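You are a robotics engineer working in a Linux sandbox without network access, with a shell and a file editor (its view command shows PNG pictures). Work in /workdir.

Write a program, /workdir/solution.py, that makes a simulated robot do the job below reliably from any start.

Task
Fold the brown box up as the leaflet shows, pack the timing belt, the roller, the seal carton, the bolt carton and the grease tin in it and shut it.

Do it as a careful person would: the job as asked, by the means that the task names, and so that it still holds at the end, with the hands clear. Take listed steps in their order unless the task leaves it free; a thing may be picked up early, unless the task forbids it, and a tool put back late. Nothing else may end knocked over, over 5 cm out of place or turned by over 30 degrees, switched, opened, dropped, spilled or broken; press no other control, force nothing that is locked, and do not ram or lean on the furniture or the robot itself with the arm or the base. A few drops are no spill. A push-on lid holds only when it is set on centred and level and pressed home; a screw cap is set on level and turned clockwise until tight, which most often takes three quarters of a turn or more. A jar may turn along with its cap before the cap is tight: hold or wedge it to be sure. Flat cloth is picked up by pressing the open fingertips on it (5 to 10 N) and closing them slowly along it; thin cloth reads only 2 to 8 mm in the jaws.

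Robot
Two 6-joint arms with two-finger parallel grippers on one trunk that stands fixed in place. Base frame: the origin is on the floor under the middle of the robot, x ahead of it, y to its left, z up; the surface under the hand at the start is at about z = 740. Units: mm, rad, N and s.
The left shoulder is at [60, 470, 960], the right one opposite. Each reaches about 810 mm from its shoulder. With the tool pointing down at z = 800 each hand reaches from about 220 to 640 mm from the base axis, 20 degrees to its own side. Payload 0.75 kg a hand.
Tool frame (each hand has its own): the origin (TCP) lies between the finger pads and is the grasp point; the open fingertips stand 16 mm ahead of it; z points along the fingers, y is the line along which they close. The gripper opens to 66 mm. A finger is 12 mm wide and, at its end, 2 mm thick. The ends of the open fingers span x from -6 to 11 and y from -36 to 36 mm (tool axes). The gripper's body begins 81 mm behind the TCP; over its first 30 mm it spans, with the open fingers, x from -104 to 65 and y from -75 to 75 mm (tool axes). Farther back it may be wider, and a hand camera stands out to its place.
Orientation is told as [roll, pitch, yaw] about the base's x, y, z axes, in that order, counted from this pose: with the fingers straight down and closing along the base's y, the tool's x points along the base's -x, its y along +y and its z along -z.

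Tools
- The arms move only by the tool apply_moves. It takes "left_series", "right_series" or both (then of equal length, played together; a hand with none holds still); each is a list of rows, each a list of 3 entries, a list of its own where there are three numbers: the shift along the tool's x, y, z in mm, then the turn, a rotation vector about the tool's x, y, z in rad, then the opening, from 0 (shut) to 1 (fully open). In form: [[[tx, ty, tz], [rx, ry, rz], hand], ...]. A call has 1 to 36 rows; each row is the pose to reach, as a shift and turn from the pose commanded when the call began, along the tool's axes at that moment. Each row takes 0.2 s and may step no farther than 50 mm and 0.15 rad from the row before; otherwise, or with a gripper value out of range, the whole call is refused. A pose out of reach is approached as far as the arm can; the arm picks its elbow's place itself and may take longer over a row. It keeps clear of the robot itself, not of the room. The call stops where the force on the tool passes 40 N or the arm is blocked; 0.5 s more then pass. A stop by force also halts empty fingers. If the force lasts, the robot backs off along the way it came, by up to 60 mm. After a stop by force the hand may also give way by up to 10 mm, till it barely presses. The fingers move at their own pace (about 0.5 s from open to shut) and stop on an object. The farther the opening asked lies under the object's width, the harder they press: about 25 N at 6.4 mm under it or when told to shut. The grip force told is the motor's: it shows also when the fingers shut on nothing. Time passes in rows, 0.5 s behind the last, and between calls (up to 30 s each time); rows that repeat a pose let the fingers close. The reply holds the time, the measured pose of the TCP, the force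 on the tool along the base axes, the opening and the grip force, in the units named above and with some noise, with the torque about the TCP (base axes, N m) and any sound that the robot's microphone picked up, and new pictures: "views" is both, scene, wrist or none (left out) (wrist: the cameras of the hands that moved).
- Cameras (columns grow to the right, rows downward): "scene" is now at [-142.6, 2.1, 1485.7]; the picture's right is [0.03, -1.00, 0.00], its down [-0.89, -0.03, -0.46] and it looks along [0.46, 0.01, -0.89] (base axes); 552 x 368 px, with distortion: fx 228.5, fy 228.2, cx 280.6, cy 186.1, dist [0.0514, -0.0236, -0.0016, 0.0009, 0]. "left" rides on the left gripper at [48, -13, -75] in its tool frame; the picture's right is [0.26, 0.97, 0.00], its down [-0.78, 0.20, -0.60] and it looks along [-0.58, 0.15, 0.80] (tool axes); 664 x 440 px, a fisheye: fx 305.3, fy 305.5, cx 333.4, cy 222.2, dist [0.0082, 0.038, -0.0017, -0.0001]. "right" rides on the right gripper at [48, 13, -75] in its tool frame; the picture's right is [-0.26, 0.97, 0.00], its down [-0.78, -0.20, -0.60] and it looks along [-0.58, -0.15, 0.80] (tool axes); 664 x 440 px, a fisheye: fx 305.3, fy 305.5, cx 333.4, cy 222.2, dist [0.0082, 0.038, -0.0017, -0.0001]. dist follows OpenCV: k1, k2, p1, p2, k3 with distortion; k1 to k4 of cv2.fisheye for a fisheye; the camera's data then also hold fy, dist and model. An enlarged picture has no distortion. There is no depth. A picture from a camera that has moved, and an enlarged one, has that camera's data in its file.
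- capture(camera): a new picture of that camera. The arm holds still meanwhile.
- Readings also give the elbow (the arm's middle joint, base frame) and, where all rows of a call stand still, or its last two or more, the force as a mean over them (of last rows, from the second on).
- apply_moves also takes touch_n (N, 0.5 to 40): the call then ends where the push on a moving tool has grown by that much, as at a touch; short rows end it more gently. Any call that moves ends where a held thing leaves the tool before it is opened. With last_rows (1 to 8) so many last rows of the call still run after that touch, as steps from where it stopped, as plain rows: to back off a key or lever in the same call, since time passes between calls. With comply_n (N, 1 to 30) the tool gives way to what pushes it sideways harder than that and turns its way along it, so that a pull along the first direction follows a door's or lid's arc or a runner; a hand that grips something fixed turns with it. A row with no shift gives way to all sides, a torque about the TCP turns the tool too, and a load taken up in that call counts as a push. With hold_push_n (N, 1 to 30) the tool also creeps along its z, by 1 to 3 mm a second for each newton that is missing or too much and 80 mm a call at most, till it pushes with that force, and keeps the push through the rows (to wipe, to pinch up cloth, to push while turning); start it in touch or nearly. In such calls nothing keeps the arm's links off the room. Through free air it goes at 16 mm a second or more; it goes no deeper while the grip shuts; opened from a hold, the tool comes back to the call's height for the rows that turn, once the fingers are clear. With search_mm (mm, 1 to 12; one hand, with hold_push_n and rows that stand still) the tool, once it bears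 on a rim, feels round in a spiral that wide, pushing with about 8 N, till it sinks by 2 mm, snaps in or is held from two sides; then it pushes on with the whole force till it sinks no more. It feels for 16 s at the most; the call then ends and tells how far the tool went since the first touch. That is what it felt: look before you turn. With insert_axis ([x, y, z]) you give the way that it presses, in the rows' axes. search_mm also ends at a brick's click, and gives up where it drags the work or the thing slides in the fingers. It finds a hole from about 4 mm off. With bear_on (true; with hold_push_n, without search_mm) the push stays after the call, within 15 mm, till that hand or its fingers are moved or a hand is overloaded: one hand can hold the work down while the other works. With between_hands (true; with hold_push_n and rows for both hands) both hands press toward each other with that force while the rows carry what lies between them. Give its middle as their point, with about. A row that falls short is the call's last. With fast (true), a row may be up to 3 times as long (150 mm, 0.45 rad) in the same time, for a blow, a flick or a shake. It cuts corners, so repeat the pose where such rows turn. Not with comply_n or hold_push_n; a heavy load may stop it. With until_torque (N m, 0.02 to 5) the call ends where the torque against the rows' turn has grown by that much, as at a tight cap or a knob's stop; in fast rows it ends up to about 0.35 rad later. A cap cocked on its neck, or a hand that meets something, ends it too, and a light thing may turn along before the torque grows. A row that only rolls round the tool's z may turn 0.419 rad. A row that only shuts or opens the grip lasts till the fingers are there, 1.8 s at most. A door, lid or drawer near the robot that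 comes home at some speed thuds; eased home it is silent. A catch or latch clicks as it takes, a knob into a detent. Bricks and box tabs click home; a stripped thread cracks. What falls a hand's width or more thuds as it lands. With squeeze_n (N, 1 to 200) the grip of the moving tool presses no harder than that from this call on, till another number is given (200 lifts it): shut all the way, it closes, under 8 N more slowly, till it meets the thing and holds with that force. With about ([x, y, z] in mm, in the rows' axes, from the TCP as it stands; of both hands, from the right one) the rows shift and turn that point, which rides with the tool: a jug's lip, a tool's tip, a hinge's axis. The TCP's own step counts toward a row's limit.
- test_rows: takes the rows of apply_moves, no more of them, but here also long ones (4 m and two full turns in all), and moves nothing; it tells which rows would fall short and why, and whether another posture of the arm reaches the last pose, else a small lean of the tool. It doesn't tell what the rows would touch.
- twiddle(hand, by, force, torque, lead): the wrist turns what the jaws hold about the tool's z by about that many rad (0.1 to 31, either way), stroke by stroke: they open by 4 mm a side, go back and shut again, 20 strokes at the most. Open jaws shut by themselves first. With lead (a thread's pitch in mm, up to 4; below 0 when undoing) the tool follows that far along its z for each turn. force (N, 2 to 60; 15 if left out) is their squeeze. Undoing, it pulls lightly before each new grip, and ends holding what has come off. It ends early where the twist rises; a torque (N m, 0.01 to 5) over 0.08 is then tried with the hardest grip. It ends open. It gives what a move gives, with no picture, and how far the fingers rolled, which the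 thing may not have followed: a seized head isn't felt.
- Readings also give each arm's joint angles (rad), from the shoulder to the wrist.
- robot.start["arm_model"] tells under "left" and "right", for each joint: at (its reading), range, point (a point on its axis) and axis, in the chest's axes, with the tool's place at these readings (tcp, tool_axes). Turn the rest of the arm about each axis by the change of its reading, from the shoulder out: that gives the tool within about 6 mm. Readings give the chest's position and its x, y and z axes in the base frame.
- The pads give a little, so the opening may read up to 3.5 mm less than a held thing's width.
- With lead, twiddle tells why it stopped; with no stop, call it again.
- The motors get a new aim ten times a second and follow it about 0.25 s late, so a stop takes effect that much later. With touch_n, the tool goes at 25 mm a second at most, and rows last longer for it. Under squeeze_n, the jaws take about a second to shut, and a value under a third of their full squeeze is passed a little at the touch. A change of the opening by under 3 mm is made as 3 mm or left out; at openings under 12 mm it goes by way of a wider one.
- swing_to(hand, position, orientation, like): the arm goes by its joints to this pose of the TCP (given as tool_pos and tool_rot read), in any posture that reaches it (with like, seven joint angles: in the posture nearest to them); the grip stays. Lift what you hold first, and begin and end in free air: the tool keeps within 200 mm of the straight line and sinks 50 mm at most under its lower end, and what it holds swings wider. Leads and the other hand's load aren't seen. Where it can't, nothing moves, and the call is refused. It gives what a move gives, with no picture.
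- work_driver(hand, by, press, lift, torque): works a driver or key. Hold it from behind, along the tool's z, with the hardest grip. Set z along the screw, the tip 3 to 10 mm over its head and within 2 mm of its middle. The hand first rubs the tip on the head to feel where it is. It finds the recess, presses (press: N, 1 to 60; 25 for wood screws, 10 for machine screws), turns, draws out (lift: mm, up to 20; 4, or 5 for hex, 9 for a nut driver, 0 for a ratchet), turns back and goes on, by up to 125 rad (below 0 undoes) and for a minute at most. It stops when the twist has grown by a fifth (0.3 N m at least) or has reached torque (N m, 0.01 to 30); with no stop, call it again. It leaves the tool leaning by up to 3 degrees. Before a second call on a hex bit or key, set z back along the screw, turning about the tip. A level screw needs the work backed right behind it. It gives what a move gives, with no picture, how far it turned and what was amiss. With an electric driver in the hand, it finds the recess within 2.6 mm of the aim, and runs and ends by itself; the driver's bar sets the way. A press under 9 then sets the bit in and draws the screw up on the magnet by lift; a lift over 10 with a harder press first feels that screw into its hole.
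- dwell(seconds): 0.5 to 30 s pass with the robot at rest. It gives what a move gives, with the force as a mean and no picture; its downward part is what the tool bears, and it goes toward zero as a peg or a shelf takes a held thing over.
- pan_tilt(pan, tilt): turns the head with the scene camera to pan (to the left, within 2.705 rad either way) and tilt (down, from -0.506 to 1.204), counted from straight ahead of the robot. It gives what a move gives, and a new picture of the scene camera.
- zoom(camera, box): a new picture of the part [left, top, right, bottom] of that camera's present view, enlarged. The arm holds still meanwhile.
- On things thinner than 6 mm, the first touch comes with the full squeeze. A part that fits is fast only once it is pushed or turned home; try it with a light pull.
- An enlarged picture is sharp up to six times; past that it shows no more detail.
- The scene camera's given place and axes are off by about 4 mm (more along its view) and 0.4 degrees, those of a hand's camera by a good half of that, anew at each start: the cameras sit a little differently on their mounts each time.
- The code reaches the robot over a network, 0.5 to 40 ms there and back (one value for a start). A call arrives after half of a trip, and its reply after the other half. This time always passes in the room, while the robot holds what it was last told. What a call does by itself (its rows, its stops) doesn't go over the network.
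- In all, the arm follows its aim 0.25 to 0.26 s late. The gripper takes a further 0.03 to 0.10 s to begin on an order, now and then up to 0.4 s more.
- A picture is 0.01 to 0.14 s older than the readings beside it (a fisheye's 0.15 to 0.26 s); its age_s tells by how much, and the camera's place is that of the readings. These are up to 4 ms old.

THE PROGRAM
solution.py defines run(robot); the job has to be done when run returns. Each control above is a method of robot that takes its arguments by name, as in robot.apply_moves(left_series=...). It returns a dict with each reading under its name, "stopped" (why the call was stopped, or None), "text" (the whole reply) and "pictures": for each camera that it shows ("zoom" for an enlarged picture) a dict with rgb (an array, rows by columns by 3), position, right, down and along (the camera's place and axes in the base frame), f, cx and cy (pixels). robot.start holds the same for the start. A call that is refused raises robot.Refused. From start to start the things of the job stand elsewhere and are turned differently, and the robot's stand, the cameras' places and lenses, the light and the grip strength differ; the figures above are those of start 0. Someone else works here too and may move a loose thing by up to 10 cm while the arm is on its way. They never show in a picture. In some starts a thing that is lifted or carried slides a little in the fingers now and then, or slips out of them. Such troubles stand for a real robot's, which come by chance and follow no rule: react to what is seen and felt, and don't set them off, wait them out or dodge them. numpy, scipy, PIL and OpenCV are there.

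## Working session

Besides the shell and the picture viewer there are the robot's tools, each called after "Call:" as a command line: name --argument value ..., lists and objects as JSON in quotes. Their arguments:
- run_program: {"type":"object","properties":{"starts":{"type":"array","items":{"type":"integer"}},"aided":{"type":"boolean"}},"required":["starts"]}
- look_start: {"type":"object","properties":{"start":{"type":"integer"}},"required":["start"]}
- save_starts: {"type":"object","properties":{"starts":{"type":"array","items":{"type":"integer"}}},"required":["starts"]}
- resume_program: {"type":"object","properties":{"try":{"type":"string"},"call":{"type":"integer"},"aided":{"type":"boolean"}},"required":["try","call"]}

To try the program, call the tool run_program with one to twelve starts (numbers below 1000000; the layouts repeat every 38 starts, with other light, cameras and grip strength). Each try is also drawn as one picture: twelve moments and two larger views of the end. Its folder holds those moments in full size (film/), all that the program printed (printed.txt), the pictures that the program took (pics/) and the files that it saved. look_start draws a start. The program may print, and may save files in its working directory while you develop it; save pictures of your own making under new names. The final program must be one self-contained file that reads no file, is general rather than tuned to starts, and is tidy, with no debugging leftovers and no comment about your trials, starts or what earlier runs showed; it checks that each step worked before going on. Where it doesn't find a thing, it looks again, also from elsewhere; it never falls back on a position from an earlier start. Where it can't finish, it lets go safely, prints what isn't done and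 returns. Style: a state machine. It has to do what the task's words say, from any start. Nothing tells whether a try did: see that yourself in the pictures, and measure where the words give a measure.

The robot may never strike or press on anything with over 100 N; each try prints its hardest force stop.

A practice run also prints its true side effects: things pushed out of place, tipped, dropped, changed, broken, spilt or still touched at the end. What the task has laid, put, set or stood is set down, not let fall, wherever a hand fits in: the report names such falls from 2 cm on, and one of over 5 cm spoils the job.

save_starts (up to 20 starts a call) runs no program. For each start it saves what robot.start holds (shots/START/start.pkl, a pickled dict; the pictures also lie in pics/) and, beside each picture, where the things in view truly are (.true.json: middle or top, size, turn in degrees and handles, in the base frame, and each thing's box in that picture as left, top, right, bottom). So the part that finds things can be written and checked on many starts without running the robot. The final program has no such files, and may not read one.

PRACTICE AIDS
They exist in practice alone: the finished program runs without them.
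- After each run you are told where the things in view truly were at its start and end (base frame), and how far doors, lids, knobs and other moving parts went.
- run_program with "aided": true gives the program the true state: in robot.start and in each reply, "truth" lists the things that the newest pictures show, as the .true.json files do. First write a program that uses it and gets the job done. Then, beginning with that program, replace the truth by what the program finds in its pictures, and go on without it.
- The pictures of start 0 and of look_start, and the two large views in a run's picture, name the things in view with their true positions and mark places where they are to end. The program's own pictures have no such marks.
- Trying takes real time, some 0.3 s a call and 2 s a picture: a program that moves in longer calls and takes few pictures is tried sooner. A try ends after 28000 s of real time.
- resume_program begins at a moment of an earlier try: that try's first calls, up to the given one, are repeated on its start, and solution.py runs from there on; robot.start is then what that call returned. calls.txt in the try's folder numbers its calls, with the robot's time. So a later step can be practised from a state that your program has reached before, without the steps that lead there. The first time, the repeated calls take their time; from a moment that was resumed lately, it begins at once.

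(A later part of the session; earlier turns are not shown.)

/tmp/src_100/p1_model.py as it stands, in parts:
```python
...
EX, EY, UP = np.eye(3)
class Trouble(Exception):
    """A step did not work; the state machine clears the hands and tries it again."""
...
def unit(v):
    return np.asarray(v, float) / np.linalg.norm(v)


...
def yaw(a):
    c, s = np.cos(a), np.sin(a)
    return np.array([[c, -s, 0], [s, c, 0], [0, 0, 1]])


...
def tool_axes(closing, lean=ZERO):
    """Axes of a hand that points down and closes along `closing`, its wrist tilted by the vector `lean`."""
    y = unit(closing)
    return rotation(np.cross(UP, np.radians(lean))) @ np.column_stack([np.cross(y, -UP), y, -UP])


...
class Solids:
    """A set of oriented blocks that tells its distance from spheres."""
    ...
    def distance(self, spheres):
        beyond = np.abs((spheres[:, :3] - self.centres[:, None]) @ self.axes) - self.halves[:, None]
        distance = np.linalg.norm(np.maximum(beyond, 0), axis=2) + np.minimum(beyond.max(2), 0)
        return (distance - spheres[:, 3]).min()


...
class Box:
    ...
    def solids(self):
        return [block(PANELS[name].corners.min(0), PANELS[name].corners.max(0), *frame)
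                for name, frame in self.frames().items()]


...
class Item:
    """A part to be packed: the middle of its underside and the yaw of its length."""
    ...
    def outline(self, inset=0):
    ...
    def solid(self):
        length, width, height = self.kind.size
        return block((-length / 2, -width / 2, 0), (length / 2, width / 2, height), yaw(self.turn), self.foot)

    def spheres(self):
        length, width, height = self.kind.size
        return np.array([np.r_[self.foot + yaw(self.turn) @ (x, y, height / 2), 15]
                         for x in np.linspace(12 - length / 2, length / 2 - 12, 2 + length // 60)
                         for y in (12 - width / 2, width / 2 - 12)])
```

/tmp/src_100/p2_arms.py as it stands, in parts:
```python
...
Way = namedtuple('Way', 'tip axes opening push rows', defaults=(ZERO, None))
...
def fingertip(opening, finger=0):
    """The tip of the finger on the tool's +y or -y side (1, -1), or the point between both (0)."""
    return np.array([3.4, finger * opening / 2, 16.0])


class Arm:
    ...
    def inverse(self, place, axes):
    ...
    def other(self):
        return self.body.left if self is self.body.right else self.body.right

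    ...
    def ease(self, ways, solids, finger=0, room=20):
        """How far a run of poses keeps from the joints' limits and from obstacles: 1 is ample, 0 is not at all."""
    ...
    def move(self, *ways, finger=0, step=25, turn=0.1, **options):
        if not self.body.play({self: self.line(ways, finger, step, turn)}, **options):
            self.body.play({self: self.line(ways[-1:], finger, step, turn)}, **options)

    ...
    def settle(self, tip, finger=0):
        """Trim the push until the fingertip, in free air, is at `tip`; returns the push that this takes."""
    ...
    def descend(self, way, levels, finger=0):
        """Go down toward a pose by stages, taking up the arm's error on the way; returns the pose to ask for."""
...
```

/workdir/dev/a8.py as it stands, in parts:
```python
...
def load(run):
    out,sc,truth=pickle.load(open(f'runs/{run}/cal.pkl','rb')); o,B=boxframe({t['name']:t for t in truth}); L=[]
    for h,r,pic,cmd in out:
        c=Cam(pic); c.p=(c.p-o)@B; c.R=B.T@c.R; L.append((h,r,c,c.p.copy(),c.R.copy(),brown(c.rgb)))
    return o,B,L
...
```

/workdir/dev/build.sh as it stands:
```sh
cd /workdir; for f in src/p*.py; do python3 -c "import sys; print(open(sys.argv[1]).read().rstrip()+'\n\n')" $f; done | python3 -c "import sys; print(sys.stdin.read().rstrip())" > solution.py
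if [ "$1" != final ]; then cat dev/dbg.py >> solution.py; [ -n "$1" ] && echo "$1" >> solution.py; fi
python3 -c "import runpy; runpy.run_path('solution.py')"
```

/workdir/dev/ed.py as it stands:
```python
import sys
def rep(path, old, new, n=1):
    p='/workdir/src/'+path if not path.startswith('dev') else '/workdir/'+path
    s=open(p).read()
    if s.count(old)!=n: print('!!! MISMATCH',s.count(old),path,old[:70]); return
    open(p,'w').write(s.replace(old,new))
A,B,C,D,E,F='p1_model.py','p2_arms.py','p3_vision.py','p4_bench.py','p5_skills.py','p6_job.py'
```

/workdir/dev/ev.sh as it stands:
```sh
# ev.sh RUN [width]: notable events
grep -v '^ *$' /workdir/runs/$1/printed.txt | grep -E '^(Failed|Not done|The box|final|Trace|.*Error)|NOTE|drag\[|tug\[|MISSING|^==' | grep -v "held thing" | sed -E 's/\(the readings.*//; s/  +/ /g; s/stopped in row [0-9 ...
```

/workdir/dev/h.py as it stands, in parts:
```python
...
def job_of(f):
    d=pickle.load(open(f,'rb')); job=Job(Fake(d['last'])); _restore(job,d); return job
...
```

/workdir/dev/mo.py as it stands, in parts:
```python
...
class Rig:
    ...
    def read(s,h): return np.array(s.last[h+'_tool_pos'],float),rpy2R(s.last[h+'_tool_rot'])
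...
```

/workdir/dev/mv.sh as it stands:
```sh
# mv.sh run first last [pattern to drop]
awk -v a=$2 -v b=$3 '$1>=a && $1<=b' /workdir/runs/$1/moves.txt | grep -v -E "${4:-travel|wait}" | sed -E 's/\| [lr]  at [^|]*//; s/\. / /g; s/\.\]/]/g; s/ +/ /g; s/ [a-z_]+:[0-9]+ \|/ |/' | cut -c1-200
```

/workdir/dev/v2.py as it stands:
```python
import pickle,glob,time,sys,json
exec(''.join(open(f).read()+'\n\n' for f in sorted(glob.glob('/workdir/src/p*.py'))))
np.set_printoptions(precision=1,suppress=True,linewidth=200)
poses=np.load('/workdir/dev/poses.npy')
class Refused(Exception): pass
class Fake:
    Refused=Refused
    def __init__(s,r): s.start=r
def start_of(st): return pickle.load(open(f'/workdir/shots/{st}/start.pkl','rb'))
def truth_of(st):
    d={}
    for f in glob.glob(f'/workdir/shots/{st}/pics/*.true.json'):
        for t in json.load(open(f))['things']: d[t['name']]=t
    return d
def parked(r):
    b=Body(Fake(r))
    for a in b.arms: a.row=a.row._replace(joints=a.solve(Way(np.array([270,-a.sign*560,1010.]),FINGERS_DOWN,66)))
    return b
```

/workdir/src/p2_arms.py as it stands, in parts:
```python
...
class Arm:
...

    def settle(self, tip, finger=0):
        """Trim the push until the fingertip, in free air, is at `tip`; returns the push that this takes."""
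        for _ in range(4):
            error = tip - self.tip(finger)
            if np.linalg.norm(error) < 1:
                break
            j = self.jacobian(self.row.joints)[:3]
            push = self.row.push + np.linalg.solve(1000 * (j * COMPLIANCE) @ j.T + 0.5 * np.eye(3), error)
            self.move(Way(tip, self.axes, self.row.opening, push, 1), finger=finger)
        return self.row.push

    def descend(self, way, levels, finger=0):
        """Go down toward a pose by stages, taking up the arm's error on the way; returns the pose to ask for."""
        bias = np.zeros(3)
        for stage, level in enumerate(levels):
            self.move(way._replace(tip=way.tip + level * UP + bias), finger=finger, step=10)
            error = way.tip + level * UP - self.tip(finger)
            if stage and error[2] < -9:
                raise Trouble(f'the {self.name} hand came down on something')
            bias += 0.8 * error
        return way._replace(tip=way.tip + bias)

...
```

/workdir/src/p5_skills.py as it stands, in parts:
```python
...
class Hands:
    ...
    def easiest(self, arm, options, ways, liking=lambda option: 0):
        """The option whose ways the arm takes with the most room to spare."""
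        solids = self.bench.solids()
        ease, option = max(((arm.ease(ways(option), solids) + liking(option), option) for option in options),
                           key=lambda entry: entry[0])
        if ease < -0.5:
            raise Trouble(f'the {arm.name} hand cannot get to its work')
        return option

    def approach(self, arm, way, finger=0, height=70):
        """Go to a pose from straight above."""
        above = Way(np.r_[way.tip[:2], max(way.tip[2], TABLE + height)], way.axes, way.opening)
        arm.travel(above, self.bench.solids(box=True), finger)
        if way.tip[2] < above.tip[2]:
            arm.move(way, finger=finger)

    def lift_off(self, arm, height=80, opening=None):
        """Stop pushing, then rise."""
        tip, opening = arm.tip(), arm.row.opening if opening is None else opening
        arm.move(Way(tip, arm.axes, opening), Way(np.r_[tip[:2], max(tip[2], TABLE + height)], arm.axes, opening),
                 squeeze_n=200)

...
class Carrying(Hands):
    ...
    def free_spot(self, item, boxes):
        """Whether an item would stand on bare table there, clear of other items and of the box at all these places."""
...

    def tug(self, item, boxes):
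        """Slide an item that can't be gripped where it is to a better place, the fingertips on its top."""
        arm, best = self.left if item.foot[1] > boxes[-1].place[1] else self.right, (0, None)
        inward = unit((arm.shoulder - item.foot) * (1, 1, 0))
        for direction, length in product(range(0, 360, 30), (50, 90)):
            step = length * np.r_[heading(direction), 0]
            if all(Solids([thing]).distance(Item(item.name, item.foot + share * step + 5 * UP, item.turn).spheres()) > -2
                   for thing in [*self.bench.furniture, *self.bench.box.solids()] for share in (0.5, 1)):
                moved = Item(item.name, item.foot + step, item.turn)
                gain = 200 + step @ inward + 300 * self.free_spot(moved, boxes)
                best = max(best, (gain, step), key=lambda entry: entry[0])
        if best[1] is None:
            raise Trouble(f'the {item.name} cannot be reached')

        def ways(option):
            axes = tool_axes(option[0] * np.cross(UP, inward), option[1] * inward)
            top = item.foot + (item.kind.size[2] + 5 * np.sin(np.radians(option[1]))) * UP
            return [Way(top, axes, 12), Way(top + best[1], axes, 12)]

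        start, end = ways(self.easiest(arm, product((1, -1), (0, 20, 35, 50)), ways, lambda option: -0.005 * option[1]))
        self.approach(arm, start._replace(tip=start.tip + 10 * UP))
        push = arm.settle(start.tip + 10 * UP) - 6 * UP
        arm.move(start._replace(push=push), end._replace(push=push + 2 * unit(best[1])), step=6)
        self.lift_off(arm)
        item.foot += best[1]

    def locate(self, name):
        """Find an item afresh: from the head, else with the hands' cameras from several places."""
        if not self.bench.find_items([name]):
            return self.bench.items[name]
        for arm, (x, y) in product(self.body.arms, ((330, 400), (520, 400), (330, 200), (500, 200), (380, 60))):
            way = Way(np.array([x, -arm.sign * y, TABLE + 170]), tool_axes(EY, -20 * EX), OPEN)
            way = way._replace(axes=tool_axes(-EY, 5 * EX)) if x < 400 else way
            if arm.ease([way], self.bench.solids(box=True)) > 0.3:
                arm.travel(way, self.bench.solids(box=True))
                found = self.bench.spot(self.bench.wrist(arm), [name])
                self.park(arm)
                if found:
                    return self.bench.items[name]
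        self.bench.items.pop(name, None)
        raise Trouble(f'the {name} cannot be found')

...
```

```bash
cd /workdir; cat dev/h.py | head -40; python3 - <<'EOF'
import json,glob,numpy as np
for s in range(26):
    fs=glob.glob(f'/workdir/shots/{s}/pics/*scene.true.json')+glob.glob(f'/workdir/shots/{s}/*scene.true.json')
    t=json.load(open(fs[0]))
    if s==0: print(type(t), (t if isinstance(t,list) else list(t.items()))[:2])
    th=t if isinstance(t,list) else t['things']
    out=[]
    for e in th:
        n=e['name']
        if n in('timing belt','roller','seal carton','bolt carton','grease tin'):
            p=e['middle']; d=np.hypot(p[0]-60,abs(p[1])-470)
            if d>560: out.append(f"{n[:4]}({p[0]:.0f},{p[1]:.0f},{e.get('turn',e.get('turned',0))}) d={d:.0f}")
    print(s,*out)
EOF
```

```text
exec(open('/workdir/dev/v2.py').read())
from PIL import Image
_d=open('/workdir/dev/dbg.py').read()
_N=[0]; _SEEN={}
exec(_d[_d.index('def _restore'):_d.index('_attempt0 =')])
def job_of(f):
    d=pickle.load(open(f,'rb')); job=Job(Fake(d['last'])); _restore(job,d); return job
def pic(run,n):
    f=glob.glob(f'/workdir/runs/{run}*/pics/{n}_*.png')[0]
    d=json.load(open(f[:-3]+'json')); d['rgb']=np.array(Image.open(f).convert('RGB')); return d
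def zview(job,run,n): return View(pic(run,n),job.bench.errors['scene'],job.body.arms)
def load_look(run,k):
    d=pickle.load(open(glob.glob(f'/workdir/runs/{run}*/look{k:03d}.pkl')[0],'rb')); views=[]
    for x in d['views']:
        v=View.__new__(View); v.__dict__.update(x); v.rgb=cv2.imdecode(x['rgb'],1); v.free=np.float32(cv2.imdecode(x['free'],0))
        v.arm=None if x['name']=='scene' else type('A',(),dict(sign=1 if x['name']=='right' else -1,name=x['name']))()
        v.colours=cv2.GaussianBlur(v.rgb.astype(np.float32),(0,0),0.6); v.colours/=v.table_colour(); views.append(v)
    d['views']=views; d['box']=Box(*d['got'][0],d['got'][1]); d['before']=Box(*d['place'],d['angles']); return d
def overlay(v,box,size=(660,440)):
    im=cv2.resize(v.rgb,None,fx=2,fy=2,interpolation=cv2.INTER_CUBIC)
    if box:
        for c in box.corners():
            for p in v.pixels(c): 
                if np.abs(p).max()<2000: cv2.circle(im,tuple(np.int32(p*2+.5).tolist()),2,(0,255,0),-1)
    return cv2.resize(im,size,interpolation=cv2.INTER_AREA)
def wview(f):
    d=json.load(open(f[:-3]+'json')); rgb=np.array(Image.open(f).convert('RGB')); v=View.__new__(View); name='right' if 'right' in f else 'left'
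    v.arm=type('A',(),dict(sign=1 if name=='right' else -1,name=name))(); v.name=name; v.rgb=rgb
    v.focal=np.array([d['f'],d['fy']]); v.centre=np.array([d['cx'],d['cy']]); v.lens=d['dist']; v.place=np.array(d['position']); v.axes=np.column_stack([d['right'],d['down'],d['along']])
    free=np.zeros(rgb.shape[:2],np.float32); cv2.circle(free, tuple(v.centre.astype(int).tolist()), int(1.05 * v.focal[0]), 1, -1)
    for finger in OWN_FINGERS: cv2.fillPoly(free, [np.int32(finger * v.focal * (v.arm.sign, 1) + v.centre)], 0)
    v.free=free; v.colours=cv2.GaussianBlur(rgb.astype(np.float32),(0,0),0.6); v.colours/=v.table_colour(); return v
<class 'dict'> [('time_s', 0.0), ('things', [{'name': 'brown box', 'centre': [386.0, -140.0, 741.0], 'size': [203.0, 183.0, 3.0], 'yaw': -10.0, 'tilt': 0, 'foot_top_z': [740.0, 743.0], 'box': [295, 132, 348, 182]}, {'name': 'timing belt', 'centre': [377.0, -413.0, 753.0], 'size': [137.0, 43.0, 26.0], 'yaw': -6.0, 'tilt': 0, 'foot_top_z': [740.0, 766.0], 'box': [387, 141, 403, 174]}, {'name': 'brown box inside', 'top': [387.0, -138.0, 743.0], 'size': [176.0, 146.0], 'yaw': -10.0}, {'name': 'roller', 'centre': [679.0, -340.0, 753.0], 'size': [50.0, 50.0, 27.0], 'yaw': 98.0, 'tilt': 0, 'foot_top_z': [740.0, 767.0], 'box': [358, 100, 371, 106]}, {'name': 'seal carton', 'centre': [429.0, 380.0, 751.0], 'size': [50.0, 50.0, 22.0], 'yaw': -71.0, 'tilt': 0, 'foot_top_z': [740.0, 762.0], 'box': [185, 135, 201, 150]}, {'name': 'bolt carton', 'centre': [488.0, 258.0, 752.0], 'size': [62.0, 36.0, 24.0], 'yaw': 88.0, 'tilt': 0, 'foot_top_z': [740.0, 764.0], 'box': [215, 126, 234, 138]}, {'name': 'grease tin', 'centre': [315.0, 238.0, 752.0], 'size': [44.0, 44.0, 24.0], 'yaw': 60.0, 'tilt': 0, 'foot_top_z': [740.0, 764.0], 'box': [217, 161, 230, 174]},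 {'name': 'brown box front wall', 'centre': [366.0, -254.0, 741.0], 'moves': 'turns', 'axis': [-0.98, 0.17, 0.0], 'pivot': [370.0, -230.0, 741.0], 'now': -0.0, 'shut_open': [90.0, 0.0], 'box': [343, 139, 360, 184]}, {'name': 'brown box wall top', 'centre': [362.0, -281.0, 741.0], 'moves': 'turns', 'axis': [-0.98, 0.17, 0.0], 'pivot': [362.0, -278.0, 741.0], 'now': -0.0, 'shut_open': [90.0, 0.0], 'box': [357, 141, 362, 184]}, {'name': 'brown box inner wall', 'centre': [357.0, -308.0, 741.0], 'handles': [[354.0, -323.0, 741.0]], 'moves': 'turns', 'axis': [-0.98, 0.17, 0.0], 'pivot': [361.0, -284.0, 741.0], 'now': 0.0, 'shut_open': [90.0, 0.0], 'box': [359, 142, 373, 186]}, {'name': 'brown box left lid wing', 'centre': [312.0, 106.0, 741.0], 'handles': [[301.0, 119.0, 741.0]], 'moves': 'turns', 'axis': [0.17, 0.98, 0.0], 'pivot': [330.0, 100.0, 741.0], 'now': 0.0, 'shut_open': [90.0, 0.0], 'box': [240, 163, 281, 177]}, {'name': 'brown box left front ear', 'centre': [242.0, -234.0, 741.0], 'handles': [[248.0, -258.0, 741.0]], 'moves': 'turns', 'axis': [-0.98, 0.17, 0.0], 'pivot': [247.0, -205.0, 741.0], 'now': -0.0, 'shut_open': [90.0, 0.0], 'box': [342, 183, 359, 194]}, {'name': 'brown box left side', 'centre': [263.0, -118.0, 741.0], 'moves': 'turns', 'axis': [0.17, 0.98, 0.0], 'pivot': [286.0, -123.0, 741.0], 'now': 0.0, 'shut_open': [90.0, 0.0], 'box': [293, 174, 342, 193]}, {'name': 'brown box right front ear', 'centre': [490.0, -278.0, 741.0], 'handles': [[481.0, -299.0, 741.0]], 'moves': 'turns', 'axis': [-0.98, 0.17, 0.0], 'pivot': [495.0, -249.0, 741.0], 'now': -0.0, 'shut_open': [90.0, 0.0], 'box': [347, 131, 363, 142]}, {'name': 'brown box right side', 'centre': [510.0, -162.0, 741.0], 'moves': 'turns', 'axis': [-0.17, -0.98, 0.0], 'pivot': [486.0, -158.0, 741.0],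 'now': 0.0, 'shut_open': [90.0, 0.0], 'box': [304, 123, 348, 139]}, {'name': 'brown box lid', 'centre': [426.0, 83.0, 741.0], 'moves': 'turns', 'axis': [0.98, -0.17, 0.0], 'pivot': [411.0, -3.0, 741.0], 'now': 0.0, 'shut_open': [90.0, 0.0], 'box': [239, 125, 291, 171]}])]Traceback (most recent call last):
  File "<stdin>", line 11, in <module>
KeyError: 'middle'
```

```bash
cd /workdir; python3 - <<'EOF'
import json,glob,numpy as np
for s in range(26):
    fs=glob.glob(f'/workdir/shots/{s}/pics/*scene.true.json')+glob.glob(f'/workdir/shots/{s}/*scene.true.json')
    th=json.load(open(fs[0]))['things']
    out=[]
    for e in th:
        n=e['name']
        if n in('timing belt','roller','seal carton','bolt carton','grease tin'):
            p=e['centre']; d=np.hypot(p[0]-60,abs(p[1])-470)
            out.append(f"{n[:4]}({p[0]:.0f},{p[1]:.0f},{e['yaw']:.0f})"+(f"*{d:.0f}" if d>570 else ''))
    print(s,*out)
EOF
grep -h "map_table\[" runs/114_*/printed.txt | awk 'NR%2==0' | cut -c1-110
```

```text
0 timi(377,-413,-6) roll(679,-340,98)*633 seal(429,380,-71) bolt(488,258,88) grea(315,238,60)
1 timi(437,-501,-66) roll(279,-335,-10) seal(477,392,101) bolt(693,340,-98)*646 grea(298,277,91)
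2 timi(586,-441,124) roll(352,-389,175) seal(553,197,-159) bolt(350,249,-121) grea(645,351,112)*597
3 timi(647,-276,-160)*618 roll(495,-353,-121) seal(696,361,65)*645 bolt(570,406,-100) grea(358,323,149)
4 timi(657,-327,-144)*614 roll(399,-413,-76) seal(380,447,168) bolt(367,325,3) grea(564,351,-109)
5 timi(408,-385,-127) roll(512,-302,-93) seal(299,355,-32) bolt(604,267,-135)*581 grea(457,260,-174)
6 timi(616,-286,109)*586 roll(327,-289,152) seal(423,463,-150) bolt(667,389,-57)*612 grea(524,447,101)
7 timi(383,-401,156) roll(521,-365,-140) seal(497,331,178) bolt(639,281,-27)*609 grea(379,334,161)
8 timi(650,-291,123)*617 roll(338,-337,136) seal(572,373,-51) bolt(411,435,-66) grea(702,471,134)*642
9 timi(679,-362,136)*628 roll(486,-381,6) seal(325,376,-63) bolt(467,343,-101) grea(560,255,-109)
10 timi(648,-448,-67)*588 roll(395,-496,-18) seal(543,185,-55) bolt(401,295,-42) grea(700,180,137)*703
11 timi(700,-286,37)*666 roll(428,-304,153) seal(526,370,-70) bolt(550,467,-25) grea(599,281,30)*571
12 timi(588,-365,180) roll(377,-352,-171) seal(323,458,128) bolt(749,354,-71)*699 grea(671,402,168)*615
13 timi(571,-476,46) roll(442,-368,-108) seal(327,390,-64) bolt(462,466,13) grea(612,274,-44)*586
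14 timi(501,-496,5) roll(660,-323,-17)*618 seal(349,329,73) bolt(726,268,86)*696 grea(540,298,-76)
15 timi(704,-333,121)*658 roll(508,-453,67) seal(339,365,151) bolt(516,348,82) grea(727,370,-102)*674
16 timi(623,-364,139)*573 roll(378,-267,112) seal(372,463,147) bolt(488,397,177) grea(567,499,174)
17 timi(567,-311,85) roll(438,-391,-54) seal(588,481,-112) bolt(431,410,42) grea(657,404,23)*601
18 timi(462,-467,128) roll(298,-490,42) seal(575,200,-99)*581 bolt(366,359,98) grea(480,279,152)
19 timi(494,-430,-20) roll(358,-466,-18) seal(400,382,116) bolt(617,185,-31)*626 grea(496,230,154)
20 timi(615,-427,69) roll(379,-412,-108) seal(325,339,176) bolt(471,265,-140) grea(699,256,-107)*674
21 timi(637,-443,146)*578 roll(296,-400,-13) seal(421,302,39) bolt(514,274,-144) grea(715,287,-15)*680
22 timi(644,-331,160)*600 roll(364,-315,-45) seal(511,508,-134) bolt(445,362,-119) grea(611,397,-66)
23 timi(516,-339,76) roll(605,-318,121) seal(320,528,10) bolt(766,384,44)*711 grea(666,448,56)*606
24 timi(425,-370,26) roll(393,-485,-64) seal(313,342,4) bolt(484,385,175) grea(623,253,-175)*603
25 timi(560,-484,-148) roll(357,-438,-145) seal(600,130,-18)*638 bolt(432,269,15) grea(294,265,-24)
  map_table[56] (array([618.,  -8.]), [np.float64(-694.0)], [np.float64(640.0)], {'timi': [433.0, -504.0], 'ro
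  map_table[57] (array([ 574., -121.]), [np.float64(-790.0)], [np.float64(548.0)], {'timi': [649.0, -444.0], '
  map_table[56] (array([660.,  38.]), [np.float64(-638.0)], [np.float64(700.0)], {'timi': [699.0, -282.0], 'ro
  map_table[56] (array([630.,  -3.]), [np.float64(-686.0)], [np.float64(652.0)], {'timi': [579.0, -469.0], 'ro
  map_table[56] (array([630., -65.]), [np.float64(-746.0)], [np.float64(592.0)], {'timi': [491.0, -500.0], 'ro
  map_table[56] (array([674.,  31.]), [np.float64(-690.0)], [np.float64(648.0)], {'timi': [710.0, -329.0], 'ro
  map_table[56] (array([672., 111.]), [np.float64(-620.0)], [np.float64(748.0)], {'timi': [618.0, -360.0], 'ro
  map_table[56] (array([536., -60.]), [np.float64(-734.0)], [np.float64(600.0)], {'timi': [470.0, -458.0], 'ro
  map_table[57] (array([608., -33.]), [np.float64(-694.0)], [np.float64(640.0)], {'timi': [647.0, -331.0], 'ro
  map_table[57] (array([570.,  14.]), [np.float64(-686.0)], [np.float64(648.0)], {'timi': [381.0, -396.0], 'ro
  map_table[56] (array([660., 119.]), [np.float64(-620.0)], [np.float64(740.0)], {'timi': [647.0, -293.0], 'ro
  map_table[58] (array([660.,   1.]), [np.float64(-690.0)], [np.float64(352.0)], {'timi': [671.0, -361.0], 'ro
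  map_table[232] (array([660.,   0.]), [np.float64(-690.0)], [np.float64(352.0)], {'timi': [672.0, -363.0], 'r
```

```bash
cd /workdir; cat > /tmp/e.py <<'EOF'
exec(open('/workdir/dev/ed.py').read())
s=open('src/'+E).read()
a=s.index('    def tug(self'); b=s.index('    def locate(self')
s=s[:a]+'''    def tug(self, item, boxes):
        """Draw an item that can't be gripped where it is to a better place, the fingertips hooked behind it."""
        bench, arm = self.bench, self.left if item.foot[1] > boxes[-1].place[1] else self.right
        inward = unit((arm.shoulder - item.foot) * (1, 1, 0))
        del bench.items[item.name]
        things = Solids([*bench.furniture, *bench.box.solids(), *(other.solid() for other in bench.items.values())])
        steps = [length * yaw(turn) @ inward for turn in np.radians(range(-120, 121, 30)) for length in (50, 90)]
        steps = [step for step in steps if all(
            things.distance(Item(item.name, item.foot + share * step + 5 * UP, item.turn).spheres()) > -2 for share in (0.5, 1))]

        def ways(option):
            step, closing, lean = option
            pull = unit(step)
            axes = tool_axes(closing * np.cross(UP, pull), lean * pull)
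            hook = item.foot + 11 * UP - pull * (6 + 15 * np.tan(np.radians(lean)))
            behind = 8 + ((item.foot[:2] - item.outline()) @ pull[:2]).max()
            return [Way(hook - behind * pull, axes, 26), Way(hook - item.kind.size[1] / 2 * pull + step, axes, 26)]

        def liking(option):
            free = self.free_spot(Item(item.name, item.foot + option[0], item.turn), boxes)
            return 0.4 * free + option[0] @ inward / 300 - 0.003 * option[2] - 0.4

        option = self.easiest(arm, product(steps, (1, -1), (25, 35, 45, 55)), ways, liking)
        start, end = ways(option)
        self.approach(arm, start._replace(tip=start.tip + 45 * UP))
        bias = arm.descend(start, (30, 15, 0)).tip - start.tip
        arm.move(end._replace(tip=end.tip + bias), step=8)
        self.lift_off(arm)
        bench.items[item.name] = Item(item.name, item.foot + option[0], item.turn)

'''+s[b:]
open('src/'+E,'w').write(s)
s=open('src/'+B).read()
a=s.index('    def settle(self'); b=s.index('    def descend(self')
open('src/'+B,'w').write(s[:a]+s[b:])
rep(E, """                           key=lambda entry: entry[0])
        if ease < -0.5:""", """                           key=lambda entry: entry[0], default=(-9, None))
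        if ease < -0.5:""")
EOF
python3 /tmp/e.py; grep -n "settle\|tug" dev/dbg.py src/*.py | cut -c1-200; sh dev/build.sh "MAX_FAIL=2;STOP_AT='pack the roller'"
```

```text
dev/dbg.py:77:_wrap(Carrying, 'tug', lambda s, o, item, b: item.foot)
src/p5_skills.py:605:    def tug(self, item, boxes):
src/p5_skills.py:656:            self.tug(item, boxes)
```

Call:
resume_program --try "118_start15" --call 677 --aided true

```text
start 15: the program ran to its end; ended at 1271 s after 7 calls; force stops 0; side effects: none; picture: runs/119_start15/film.png
truly, at the start (base frame, mm): brown box middle [411.0, -88.0, 741.0], turned -11.0 degrees; timing belt middle [704.0, -333.0, 753.0], turned 121.0 degrees; brown box inside top [412.0, -86.0, 743.0], turned -11.0 degrees; roller middle [508.0, -453.0, 753.0], turned 67.0 degrees; seal carton middle [339.0, 365.0, 751.0], turned 151.0 degrees; bolt carton middle [516.0, 348.0, 752.0], turned 82.0 degrees; grease tin middle [727.0, 370.0, 752.0], turned -102.0 degrees; brown box left lid wing middle [343.0, 160.0, 741.0], turned to 0.0 degrees (shut 90.0, open 0.0); brown box left back ear middle [311.0, 50.0, 741.0], turned to 0.0 degrees (shut 90.0, open 0.0); brown box lid middle [456.0, 134.0, 741.0], turned to 0.0 degrees (shut 90.0, open 0.0); brown box left front ear middle [265.0, -178.0, 741.0], turned to -0.0 degrees (shut 90.0, open 0.0); brown box front wall middle [388.0, -201.0, 741.0], turned to -0.0 degrees (shut 90.0, open 0.0); brown box left side middle [288.0, -63.0, 741.0], turned to 0.0 degrees (shut 90.0, open 0.0); brown box back wall middle [434.0, 26.0, 741.0], turned to -0.0 degrees (shut 90.0, open 0.0); brown box wall top middle [383.0, -228.0, 741.0], turned to -0.0 degrees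 (shut 90.0, open 0.0); brown box lid flap middle [477.0, 238.0, 741.0], turned to 0.0 degrees (shut 90.0, open 0.0)
truly, at the end (base frame, mm): brown box middle [377.0, -24.0, 741.0], turned 1.0 degrees; timing belt middle [704.0, -333.0, 753.0], turned 121.0 degrees; brown box inside top [377.0, -22.0, 743.0], turned 1.0 degrees; roller middle [508.0, -453.0, 753.0], turned 67.0 degrees; seal carton middle [338.0, 429.0, 751.0], turned 90.0 degrees; bolt carton middle [441.0, 428.0, 752.0], turned -1.0 degrees; grease tin middle [727.0, 370.0, 752.0], turned -102.0 degrees; vice jaw middle [283.0, -780.0, 950.0], slid to -0.0 (shut 0.0, open 80.0); vice screw bar middle [208.0, -780.0, 926.0], turned to -0.0 degrees (shut 0.0, open 200.0); brown box lid flap middle [373.0, 300.0, 757.0], turned to 53.2 degrees (shut 90.0, open 0.0); brown box left lid wing middle [278.0, 204.0, 760.0], turned to 93.7 degrees (shut 90.0, open 0.0); brown box lid middle [374.0, 202.0, 742.0], turned to -0.0 degrees (shut 90.0, open 0.0); scrap tray middle [525.0, 710.0, 753.0], turned -90.0 degrees; brown box right lid wing middle [472.0, 207.0, 760.0], turned to 87.7 degrees (shut 90.0, open 0.0)
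truly, parts that move: brown box left lid wing turns from 90 (shut) to 0 (open) degrees: 0 at the start, 0 to 162.5 on the way, 93.7 at the end; brown box left back ear turns from 90 (shut) to 0 (open) degrees: 0 at the start, 0 to 88.3 on the way, 87.3 at the end; brown box lid turns from 90 (shut) to 0 (open) degrees: 0 at the start, -0.3 to 0.3 on the way, -0 at the end; brown box left front ear turns from 90 (shut) to 0 (open) degrees: -0 at the start, -0 to 89.6 on the way, 89.6 at the end; brown box front wall turns from 90 (shut) to 0 (open) degrees: -0 at the start, -0.3 to 90.7 on the way, 89.4 at the end; brown box left side turns from 90 (shut) to 0 (open) degrees: 0 at the start, 0 to 92 on the way, 89.9 at the end; brown box back wall turns from 90 (shut) to 0 (open) degrees: -0 at the start, -0.2 to 0.3 on the way, -0 at the end; brown box wall top turns from 90 (shut) to 0 (open) degrees: -0 at the start, -0.1 to 97.9 on the way, 92.9 at the end
```

```bash
cd /workdir; cut -c1-200 runs/119_start15/printed.txt | head -20; ls runs/118_start15/ | head -30; sed -n '/^def tool_axes/,/^$/p' src/p1_model.py; sed -n '/^class Solids/,/^def /p' src/p1_model.py
```

```text
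restored /workdir/runs/118_start15/st_1267.7_274.pkl 1267.7
== pack the timing belt @call 678 t=1268
  look0[679] s q=0.99 at [380.6 -22.1   1.3] err [-1.8  8.5  4. ]
  spot s timing belt [ 710.4 -329.7  740. ] [6.4 3.3 1.3]
  plan[680] ('timing belt', 0, None, None, None)
  plan[680] ('timing belt', 0, None, None, None)
Failed to pack the timing belt: the right hand cannot get to its work.
== pack the timing belt @call 681 t=1270
  look1[682] s q=0.99 at [380.6 -22.1   1.3] err [-1.8  8.5  4. ]
  spot s timing belt [ 710.2 -328.9  740. ] [6.2 4.1 1.3]
  plan[683] ('timing belt', 0, None, None, None)
  plan[683] ('timing belt', 0, None, None, None)
Failed to pack the timing belt: the right hand cannot get to its work.
== pack the timing belt @call 684 t=1271
Not done: pack the timing belt, pack the roller, pack the seal carton, pack the bolt carton, pack the grease tin, raise the lid, shut the box.
final flap=53 fwg=88 nw=94
                                                                                                                                                                                                        
calls.txt
film
film.png
look000.pkl
look001.pkl
look002.pkl
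look003.pkl
look004.pkl
look005.pkl
look006.pkl
look007.pkl
look008.pkl
look009.pkl
look010.pkl
look011.pkl
look012.pkl
look013.pkl
look014.pkl
look015.pkl
look016.pkl
look017.pkl
look018.pkl
look019.pkl
look020.pkl
look021.pkl
look022.pkl
look023.pkl
look024.pkl
look025.pkl
look026.pkl
def tool_axes(closing, lean=ZERO):
    """Axes of a hand that points down and closes along `closing`, its wrist tilted by the vector `lean`."""
    y = unit(closing)
    return rotation(np.cross(UP, np.radians(lean))) @ np.column_stack([np.cross(y, -UP), y, -UP])

class Solids:
    """A set of oriented blocks that tells its distance from spheres."""

    def __init__(self, solids):
        self.centres, self.axes, self.halves = (np.array(v) for v in zip(*solids))

    def distance(self, spheres):
        beyond = np.abs((spheres[:, :3] - self.centres[:, None]) @ self.axes) - self.halves[:, None]
        distance = np.linalg.norm(np.maximum(beyond, 0), axis=2) + np.minimum(beyond.max(2), 0)
        return (distance - spheres[:, 3]).min()


def sphere_gap(a, b):
```

```bash
cd /workdir; cat > /tmp/t.py <<'EOF'
exec(open('/workdir/dev/h.py').read())
job=job_of('/workdir/runs/118_start15/st_1267.7_274.pkl')
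bench=job.bench; arm=job.right; item=bench.items.pop('timing belt'); print(item.foot,item.turn)
inward = unit((arm.shoulder - item.foot) * (1, 1, 0))
for t in (-60,-30,0,30,60):
  pull=yaw(np.radians(t))@inward
  for lean in (25,35,45,55):
    r=[]
    for closing in (1,-1):
        axes = tool_axes(closing * np.cross(UP, pull), lean * pull)
        hook = item.foot + 11 * UP - pull * (6 + 15 * np.tan(np.radians(lean)))
        behind = 8 + ((item.foot[:2] - item.outline()) @ pull[:2]).max()
        w=Way(hook - behind * pull, axes, 26)
        q=arm.inverse(w.tip - w.axes @ fingertip(26), w.axes)
        r.append((q.round(2), round(arm.ease([w],bench.solids()),2)))
    print(t,lean,axes[:,2].round(2),*r)
EOF
python3 /tmp/t.py
```

```text
[ 711.7 -329.8  740. ] 2.1343951023931953
-60 25 [ 0.3 -0.3 -0.9] (array([ 0.2,  1.4,  0.2, -0.4,  1.3, -2. ]), -9.0) (array([ 0.2,  1.4,  0.2, -0.4,  1.3,  1.1]), -9.0)
-60 35 [ 0.4 -0.4 -0.8] (array([ 0.3,  1.4,  0.2, -0.6,  1.3, -1.9]), -9.0) (array([ 0.2,  1.4,  0.2, -0.6,  1.3,  1.2]), -9.0)
-60 45 [ 0.5 -0.5 -0.7] (array([ 0.3,  1.5,  0.2, -0.8,  1.2, -1.8]), -9.0) (array([ 0.3,  1.5,  0.2, -0.8,  1.2,  1.3]), -9.0)
-60 55 [ 0.6 -0.6 -0.6] (array([ 0.3,  1.5,  0.2, -1. ,  1.1, -1.7]), -9.0) (array([ 0.3,  1.5,  0.2, -1. ,  1.1,  1.4]), -9.0)
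-30 25 [ 0.4 -0.1 -0.9] (array([ 0.2,  1.4,  0.2, -0.2,  1.2, -2.6]), -9.0) (array([ 0.2,  1.4,  0.2, -0.2,  1.2,  0.6]), -9.0)
-30 35 [ 0.6 -0.2 -0.8] (array([ 0.2,  1.4,  0.2, -0.4,  1. , -2.5]), -9.0) (array([ 0.2,  1.4,  0.2, -0.4,  1. ,  0.7]), -9.0)
-30 45 [ 0.7 -0.2 -0.7] (array([ 0.3,  1.5,  0.2, -0.5,  0.8, -2.3]), -9.0) (array([ 0.3,  1.5,  0.2, -0.5,  0.9,  0.8]), -9.0)
-30 55 [ 0.8 -0.2 -0.6] (array([ 0.3,  1.4,  0.5, -0.9,  0.6, -2. ]), -9.0) (array([ 0.3,  1.4,  0.4, -0.9,  0.7,  1.1]), -9.0)
0 25 [ 0.4  0.1 -0.9] (array([ 0.2,  1.4,  0.2, -0. ,  1.1, -3.1]), -9.0) (array([ 0.2,  1.4,  0.2, -0. ,  1.1,  0. ]), -9.0)
0 35 [ 0.6  0.1 -0.8] (array([0.2, 1.3, 0.4, 0. , 0.8, 3.1]), -9.0) (array([0.2, 1.4, 0.2, 0. , 0.9, 0. ]), -9.0)
0 45 [ 0.7  0.1 -0.7] (array([ 0.2,  1.2,  0.8, -0. ,  0.4, -3.1]), -9.0) (array([ 0.2,  1.2,  0.7, -0. ,  0.4,  0. ]), -9.0)
0 55 [ 0.8  0.2 -0.6] (array([ 0.2,  1.2,  0.9, -0. ,  0.1, -3.1]), -9.0) (array([ 0.2,  1.2,  0.9,  0. ,  0.1, -0. ]), np.float64(0.16))
30 25 [ 0.3  0.3 -0.9] (array([0.2, 1.4, 0.2, 0.2, 1.2, 2.5]), -9.0) (array([ 0.2,  1.4,  0.2,  0.2,  1.2, -0.6]), -9.0)
30 35 [ 0.4  0.4 -0.8] (array([0.1, 1.4, 0.2, 0.4, 1. , 2.4]), -9.0) (array([ 0.2,  1.4,  0.2,  0.4,  1. , -0.7]), -9.0)
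30 45 [ 0.5  0.5 -0.7] (array([0.1, 1.2, 0.7, 0.7, 0.7, 2.1]), -9.0) (array([ 0.1,  1.2,  0.6,  0.7,  0.7, -1. ]), -9.0)
30 55 [ 0.6  0.6 -0.6] (array([0.1, 1.2, 0.8, 1.1, 0.6, 1.7]), -9.0) (array([ 0.1,  1.2,  0.8,  1.1,  0.6, -1.4]), -9.0)
60 25 [ 0.1  0.4 -0.9] (array([0.2, 1.4, 0.2, 0.4, 1.4, 2. ]), -9.0) (array([ 0.2,  1.4,  0.2,  0.4,  1.4, -1.1]), -9.0)
60 35 [ 0.2  0.6 -0.8] (array([0.1, 1.4, 0.2, 0.6, 1.3, 1.9]), -9.0) (array([ 0.1,  1.4,  0.2,  0.6,  1.3, -1.2]), -9.0)
60 45 [ 0.2  0.7 -0.7] (array([0.1, 1.5, 0.2, 0.8, 1.2, 1.8]), -9.0) (array([ 0.1,  1.5,  0.2,  0.8,  1.2, -1.3]), -9.0)
60 55 [ 0.2  0.8 -0.6] (array([0.1, 1.5, 0.2, 1. , 1.2, 1.7]), -9.0) (array([ 0.1,  1.5,  0.2,  1. ,  1.2, -1.4]), -9.0)
```

```bash
cd /workdir; cat > /tmp/e.py <<'EOF'
exec(open('/workdir/dev/ed.py').read())
s=open('src/'+E).read()
a=s.index('    def tug(self'); b=s.index('    def locate(self')
s=s[:a]+'''    def tug(self, item, boxes):
        """Draw an item that can't be gripped where it is to a better place: hooked from behind, or else by its top."""
        bench, arm = self.bench, self.left if item.foot[1] > boxes[-1].place[1] else self.right
        inward, size = unit((arm.shoulder - item.foot) * (1, 1, 0)), np.array(item.kind.size)
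        things = Solids([*bench.furniture, *bench.box.solids()])
        steps = [length * yaw(turn) @ inward for turn in np.radians(range(0, 360, 30)) for length in (50, 90)]
        steps = [step for step in steps if all(
            things.distance(Item(item.name, item.foot + share * step + 5 * UP, item.turn).spheres()) > -2 for share in (0.5, 1))]
        if not steps:
            raise Trouble(f'the {item.name} cannot be reached')
        step = max(steps, key=lambda step: step @ inward
                   + 60 * self.free_spot(Item(item.name, item.foot + step, item.turn), boxes))
        edge = 1 / np.abs(2 * unit(step) @ yaw(item.turn) / size).max()

        def ways(option):
            closing, lean, hooked = option
            axes = tool_axes(closing * np.cross(UP, inward), lean * inward)
            tip = item.foot + (size[2] + 5 * np.sin(np.radians(lean)) - 13 * hooked) * UP - hooked * (edge + 22) * unit(step)
            return [Way(tip, axes, 20), Way(tip + step + 10 * hooked * unit(step), axes, 20)]

        del bench.items[item.name]
        option = self.easiest(arm, product((1, -1), (0, 20, 35, 43, 50), (1, 0)), ways, lambda o: o[2] - 0.005 * o[1])
        (start, end), press = ways(option), 6 * (1 - option[2]) * UP
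        self.approach(arm, start._replace(tip=start.tip + 40 * UP))
        bias = arm.descend(start, (30, 22 if option[2] else 10)).tip - start.tip
        arm.move(Way(start.tip + bias, start.axes, 20, -press), Way(end.tip + bias, end.axes, 20, 2 * unit(step) - press), step=6)
        self.lift_off(arm)
        bench.items[item.name] = Item(item.name, item.foot + step, item.turn)

'''+s[b:]
open('src/'+E,'w').write(s)
rep(E, """                           key=lambda entry: entry[0], default=(-9, None))
        if ease < -0.5:""", """                           key=lambda entry: entry[0])
        if ease < -0.5:""")
EOF
python3 /tmp/e.py; sh dev/build.sh "MAX_FAIL=2;STOP_AT='pack the roller'"
```

```text
(no output)
```

Call:
resume_program --try "118_start15" --call 677 --aided true

```text
start 15: the program ran to its end; ended at 1324 s after 32 calls; force stops 0; side effects: none; picture: runs/120_start15/film.png
truly, at the start (base frame, mm): brown box middle [411.0, -88.0, 741.0], turned -11.0 degrees; timing belt middle [704.0, -333.0, 753.0], turned 121.0 degrees; brown box inside top [412.0, -86.0, 743.0], turned -11.0 degrees; roller middle [508.0, -453.0, 753.0], turned 67.0 degrees; seal carton middle [339.0, 365.0, 751.0], turned 151.0 degrees; bolt carton middle [516.0, 348.0, 752.0], turned 82.0 degrees; grease tin middle [727.0, 370.0, 752.0], turned -102.0 degrees; brown box left lid wing middle [343.0, 160.0, 741.0], turned to 0.0 degrees (shut 90.0, open 0.0); brown box left back ear middle [311.0, 50.0, 741.0], turned to 0.0 degrees (shut 90.0, open 0.0); brown box lid middle [456.0, 134.0, 741.0], turned to 0.0 degrees (shut 90.0, open 0.0); brown box left front ear middle [265.0, -178.0, 741.0], turned to -0.0 degrees (shut 90.0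, open 0.0); brown box front wall middle [388.0, -201.0, 741.0], turned to -0.0 degrees (shut 90.0, open 0.0); brown box left side middle [288.0, -63.0, 741.0], turned to 0.0 degrees (shut 90.0, open 0.0); brown box back wall middle [434.0, 26.0, 741.0], turned to -0.0 degrees (shut 90.0, open 0.0); brown box wall top middle [383.0, -228.0, 741.0], turned to -0.0 degrees (shut 90.0, open 0.0); brown box lid flap middle [477.0, 238.0, 741.0], turned to 0.0 degrees (shut 90.0, open 0.0)
truly, at the end (base frame, mm): brown box middle [377.0, -24.0, 741.0], turned 1.0 degrees; timing belt middle [324.0, -21.0, 756.0], turned -90.0 degrees; brown box inside top [377.0, -22.0, 743.0], turned 1.0 degrees; roller middle [508.0, -453.0, 753.0], turned 67.0 degrees; seal carton middle [338.0, 429.0, 751.0], turned 90.0 degrees; bolt carton middle [441.0, 428.0, 752.0], turned -1.0 degrees; grease tin middle [727.0, 370.0, 752.0], turned -102.0 degrees; vice jaw middle [283.0, -780.0, 950.0], slid to -0.0 (shut 0.0, open 80.0); vice screw bar middle [208.0, -780.0, 926.0], turned to -0.0 degrees (shut 0.0, open 200.0); brown box lid flap middle [373.0, 300.0, 757.0], turned to 53.2 degrees (shut 90.0, open 0.0); brown box left lid wing middle [278.0, 204.0, 760.0], turned to 93.7 degrees (shut 90.0, open 0.0); brown box lid middle [374.0, 202.0, 742.0], turned to -0.0 degrees (shut 90.0, open 0.0); scrap tray middle [525.0, 710.0, 753.0], turned -90.0 degrees; brown box right lid wing middle [472.0, 207.0, 760.0], turned to 87.7 degrees (shut 90.0, open 0.0)
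truly, parts that move: brown box left lid wing turns from 90 (shut) to 0 (open) degrees: 0 at the start, 0 to 93.7 on the way, 93.7 at the end; brown box left back ear turns from 90 (shut) to 0 (open) degrees: 0 at the start, 0 to 87.3 on the way, 87.3 at the end; brown box lid turns from 90 (shut) to 0 (open) degrees: 0 at the start, 0 to 0 on the way, -0 at the end; brown box left front ear turns from 90 (shut) to 0 (open) degrees: -0 at the start, -0 to -0 on the way, -0 at the end; brown box front wall turns from 90 (shut) to 0 (open) degrees: -0 at the start, -0 to 89.4 on the way, 89.4 at the end; brown box left side turns from 90 (shut) to 0 (open) degrees: 0 at the start, 0 to 89.9 on the way, 89.8 at the end; brown box back wall turns from 90 (shut) to 0 (open) degrees: -0 at the start, -0 to -0 on the way, 0 at the end; brown box wall top turns from 90 (shut) to 0 (open) degrees: -0 at the start, -0 to 92.9 on the way, 92.9 at the end
```

```bash
cd /workdir; cut -c1-160 runs/120_start15/printed.txt | head -20; sh dev/mv.sh 120_start15 678 692 | cut -c1-130
```

```text
restored /workdir/runs/118_start15/st_1267.7_274.pkl 1267.7
== pack the timing belt @call 678 t=1268
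  look0[679] s q=0.99 at [380.6 -22.1   1.3] err [-1.8  8.5  4. ]
  spot s timing belt [ 709.4 -328.9  740. ] [5.4 4.1 0.7]
  plan[680] ('timing belt', 0, None, None, None)
  plan[680] ('timing belt', 0, None, None, None)
  tug[686] [ 709.4 -328.9  740. ]
  look1[688] s q=0.99 at [380.6 -22.1   1.3] err [-1.8  8.5  4. ]
  spot s timing belt [ 615.2 -348.1  740. ] [4.2 2.9 0.9]
  plan[689] ('timing belt', np.float64(0.72), 'right', (90, 10), array([328.5, -16.3, 743. ]))
  spot r timing belt [ 620.5 -349.5  740. ] [9.5 1.5 3.1]
  look2[707] s q=0.99 at [380.6 -22.1   1.3] err [3.2 2.1 0.5]
  spot s timing belt [326.  -20.2 743. ] [2.  0.8 1.1]
== pack the roller @call 709 t=1324
Not done: pack the roller, pack the seal carton, pack the bolt carton, pack the grease tin, raise the lid, shut the box.
final flap=53 fwg=88 nw=94
                                                                                                                                                                
682 approach:1108 tug:1712 | r* at [ 753 -319 56] err [-4.2 2.8 -9.1] push [0 0 0] F [-6 -2 0] w 20.2/20 g 0 # fw=89 wt=93 iw=86 f
683 descend:517 tug:1713 | r* at [ 753 -319 46] err [-4.1 3.1 -6.7] push [0 0 0] F [-3 -1 1] w 20.2/20 g 0 # fw=89 wt=93 iw=86 fla
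684 descend:517 tug:1713 | r* at [ 756 -322 43] err [-2.8 0.5 -4 ] push [0 0 0] F [-8 -2 0] w 20.2/20 g 0 # fw=89 wt=93 iw=86 flap
685 tug:1714 put_aside:1739 | r* at [ 658 -341 20] err [ 0.4 2.7 -0.9] push [-2 -0 0] F [7 2 0] w 20.2/20 g 0 # fw=89 wt=93 iw=86 
686 lift_off:1113 tug:1715 | r* at [ 659 -339 80] err [-1.7 2.9 -5.6] push [0 0 0] F [ 0 0 -3] w 20.2/20 g 0 # fw=89 wt=93 iw=86 f
692 descend:517 pick:1654 | r* at [ 621 -350 55] err [ 0.7 1.1 -2.3] push [0 0 0] F [-4 -0 1] w 56.0/57 g 0 # fw=89 wt=93 iw=86 fl
```

```bash
cd /workdir; for s in 13 16 9 14; do echo "#### $s"; sh dev/ev.sh 114_start$s 170 | grep -A8 "lock the front" | grep -v drag | head -24; done
```

```text
#### 13
== lock the front wall @442 t=915:
 NOTE[496] (right hand): the force on the tool passed its limit at 40 N roll_front:1386 front:1922
Failed to lock the front wall: a move was stopped: (right hand): the force on the tool passed its limit at 40 N 
== lock the front wall @501 t=1031:
Failed to lock the front wall: the inner wall did not come down.
== lock the front wall @572 t=1155:
 NOTE[625] heard: click, click lock_front:1418 front:1924
== raise the near wing @689 t=1364:
== raise the flap @776 t=1555:
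#### 16
== lock the front wall @390 t=770:
Failed to lock the front wall: the inner wall did not come down.
== lock the front wall @460 t=900:
 NOTE[494] heard: click, click lock_front:1418 front:1924
== raise the near wing @558 t=1066:
== slide the box between the hands @691 t=1347:
== pack the roller @728 t=1423:
#### 9
== lock the front wall @642 t=1418:
Failed to lock the front wall: the tabs did not click into their slots.
== lock the front wall @708 t=1546:
 NOTE[751] heard: click, click lock_front:1418 front:1924
== raise the far wing @760 t=1652:
== raise the near wing @837 t=1792:
== raise the flap @931 t=1979:
#### 14
== lock the front wall @417 t=778:
 NOTE[497] heard: click, click lock_front:1418 front:1924
== raise the far wing @507 t=930:
== raise the near wing @591 t=1076:
```

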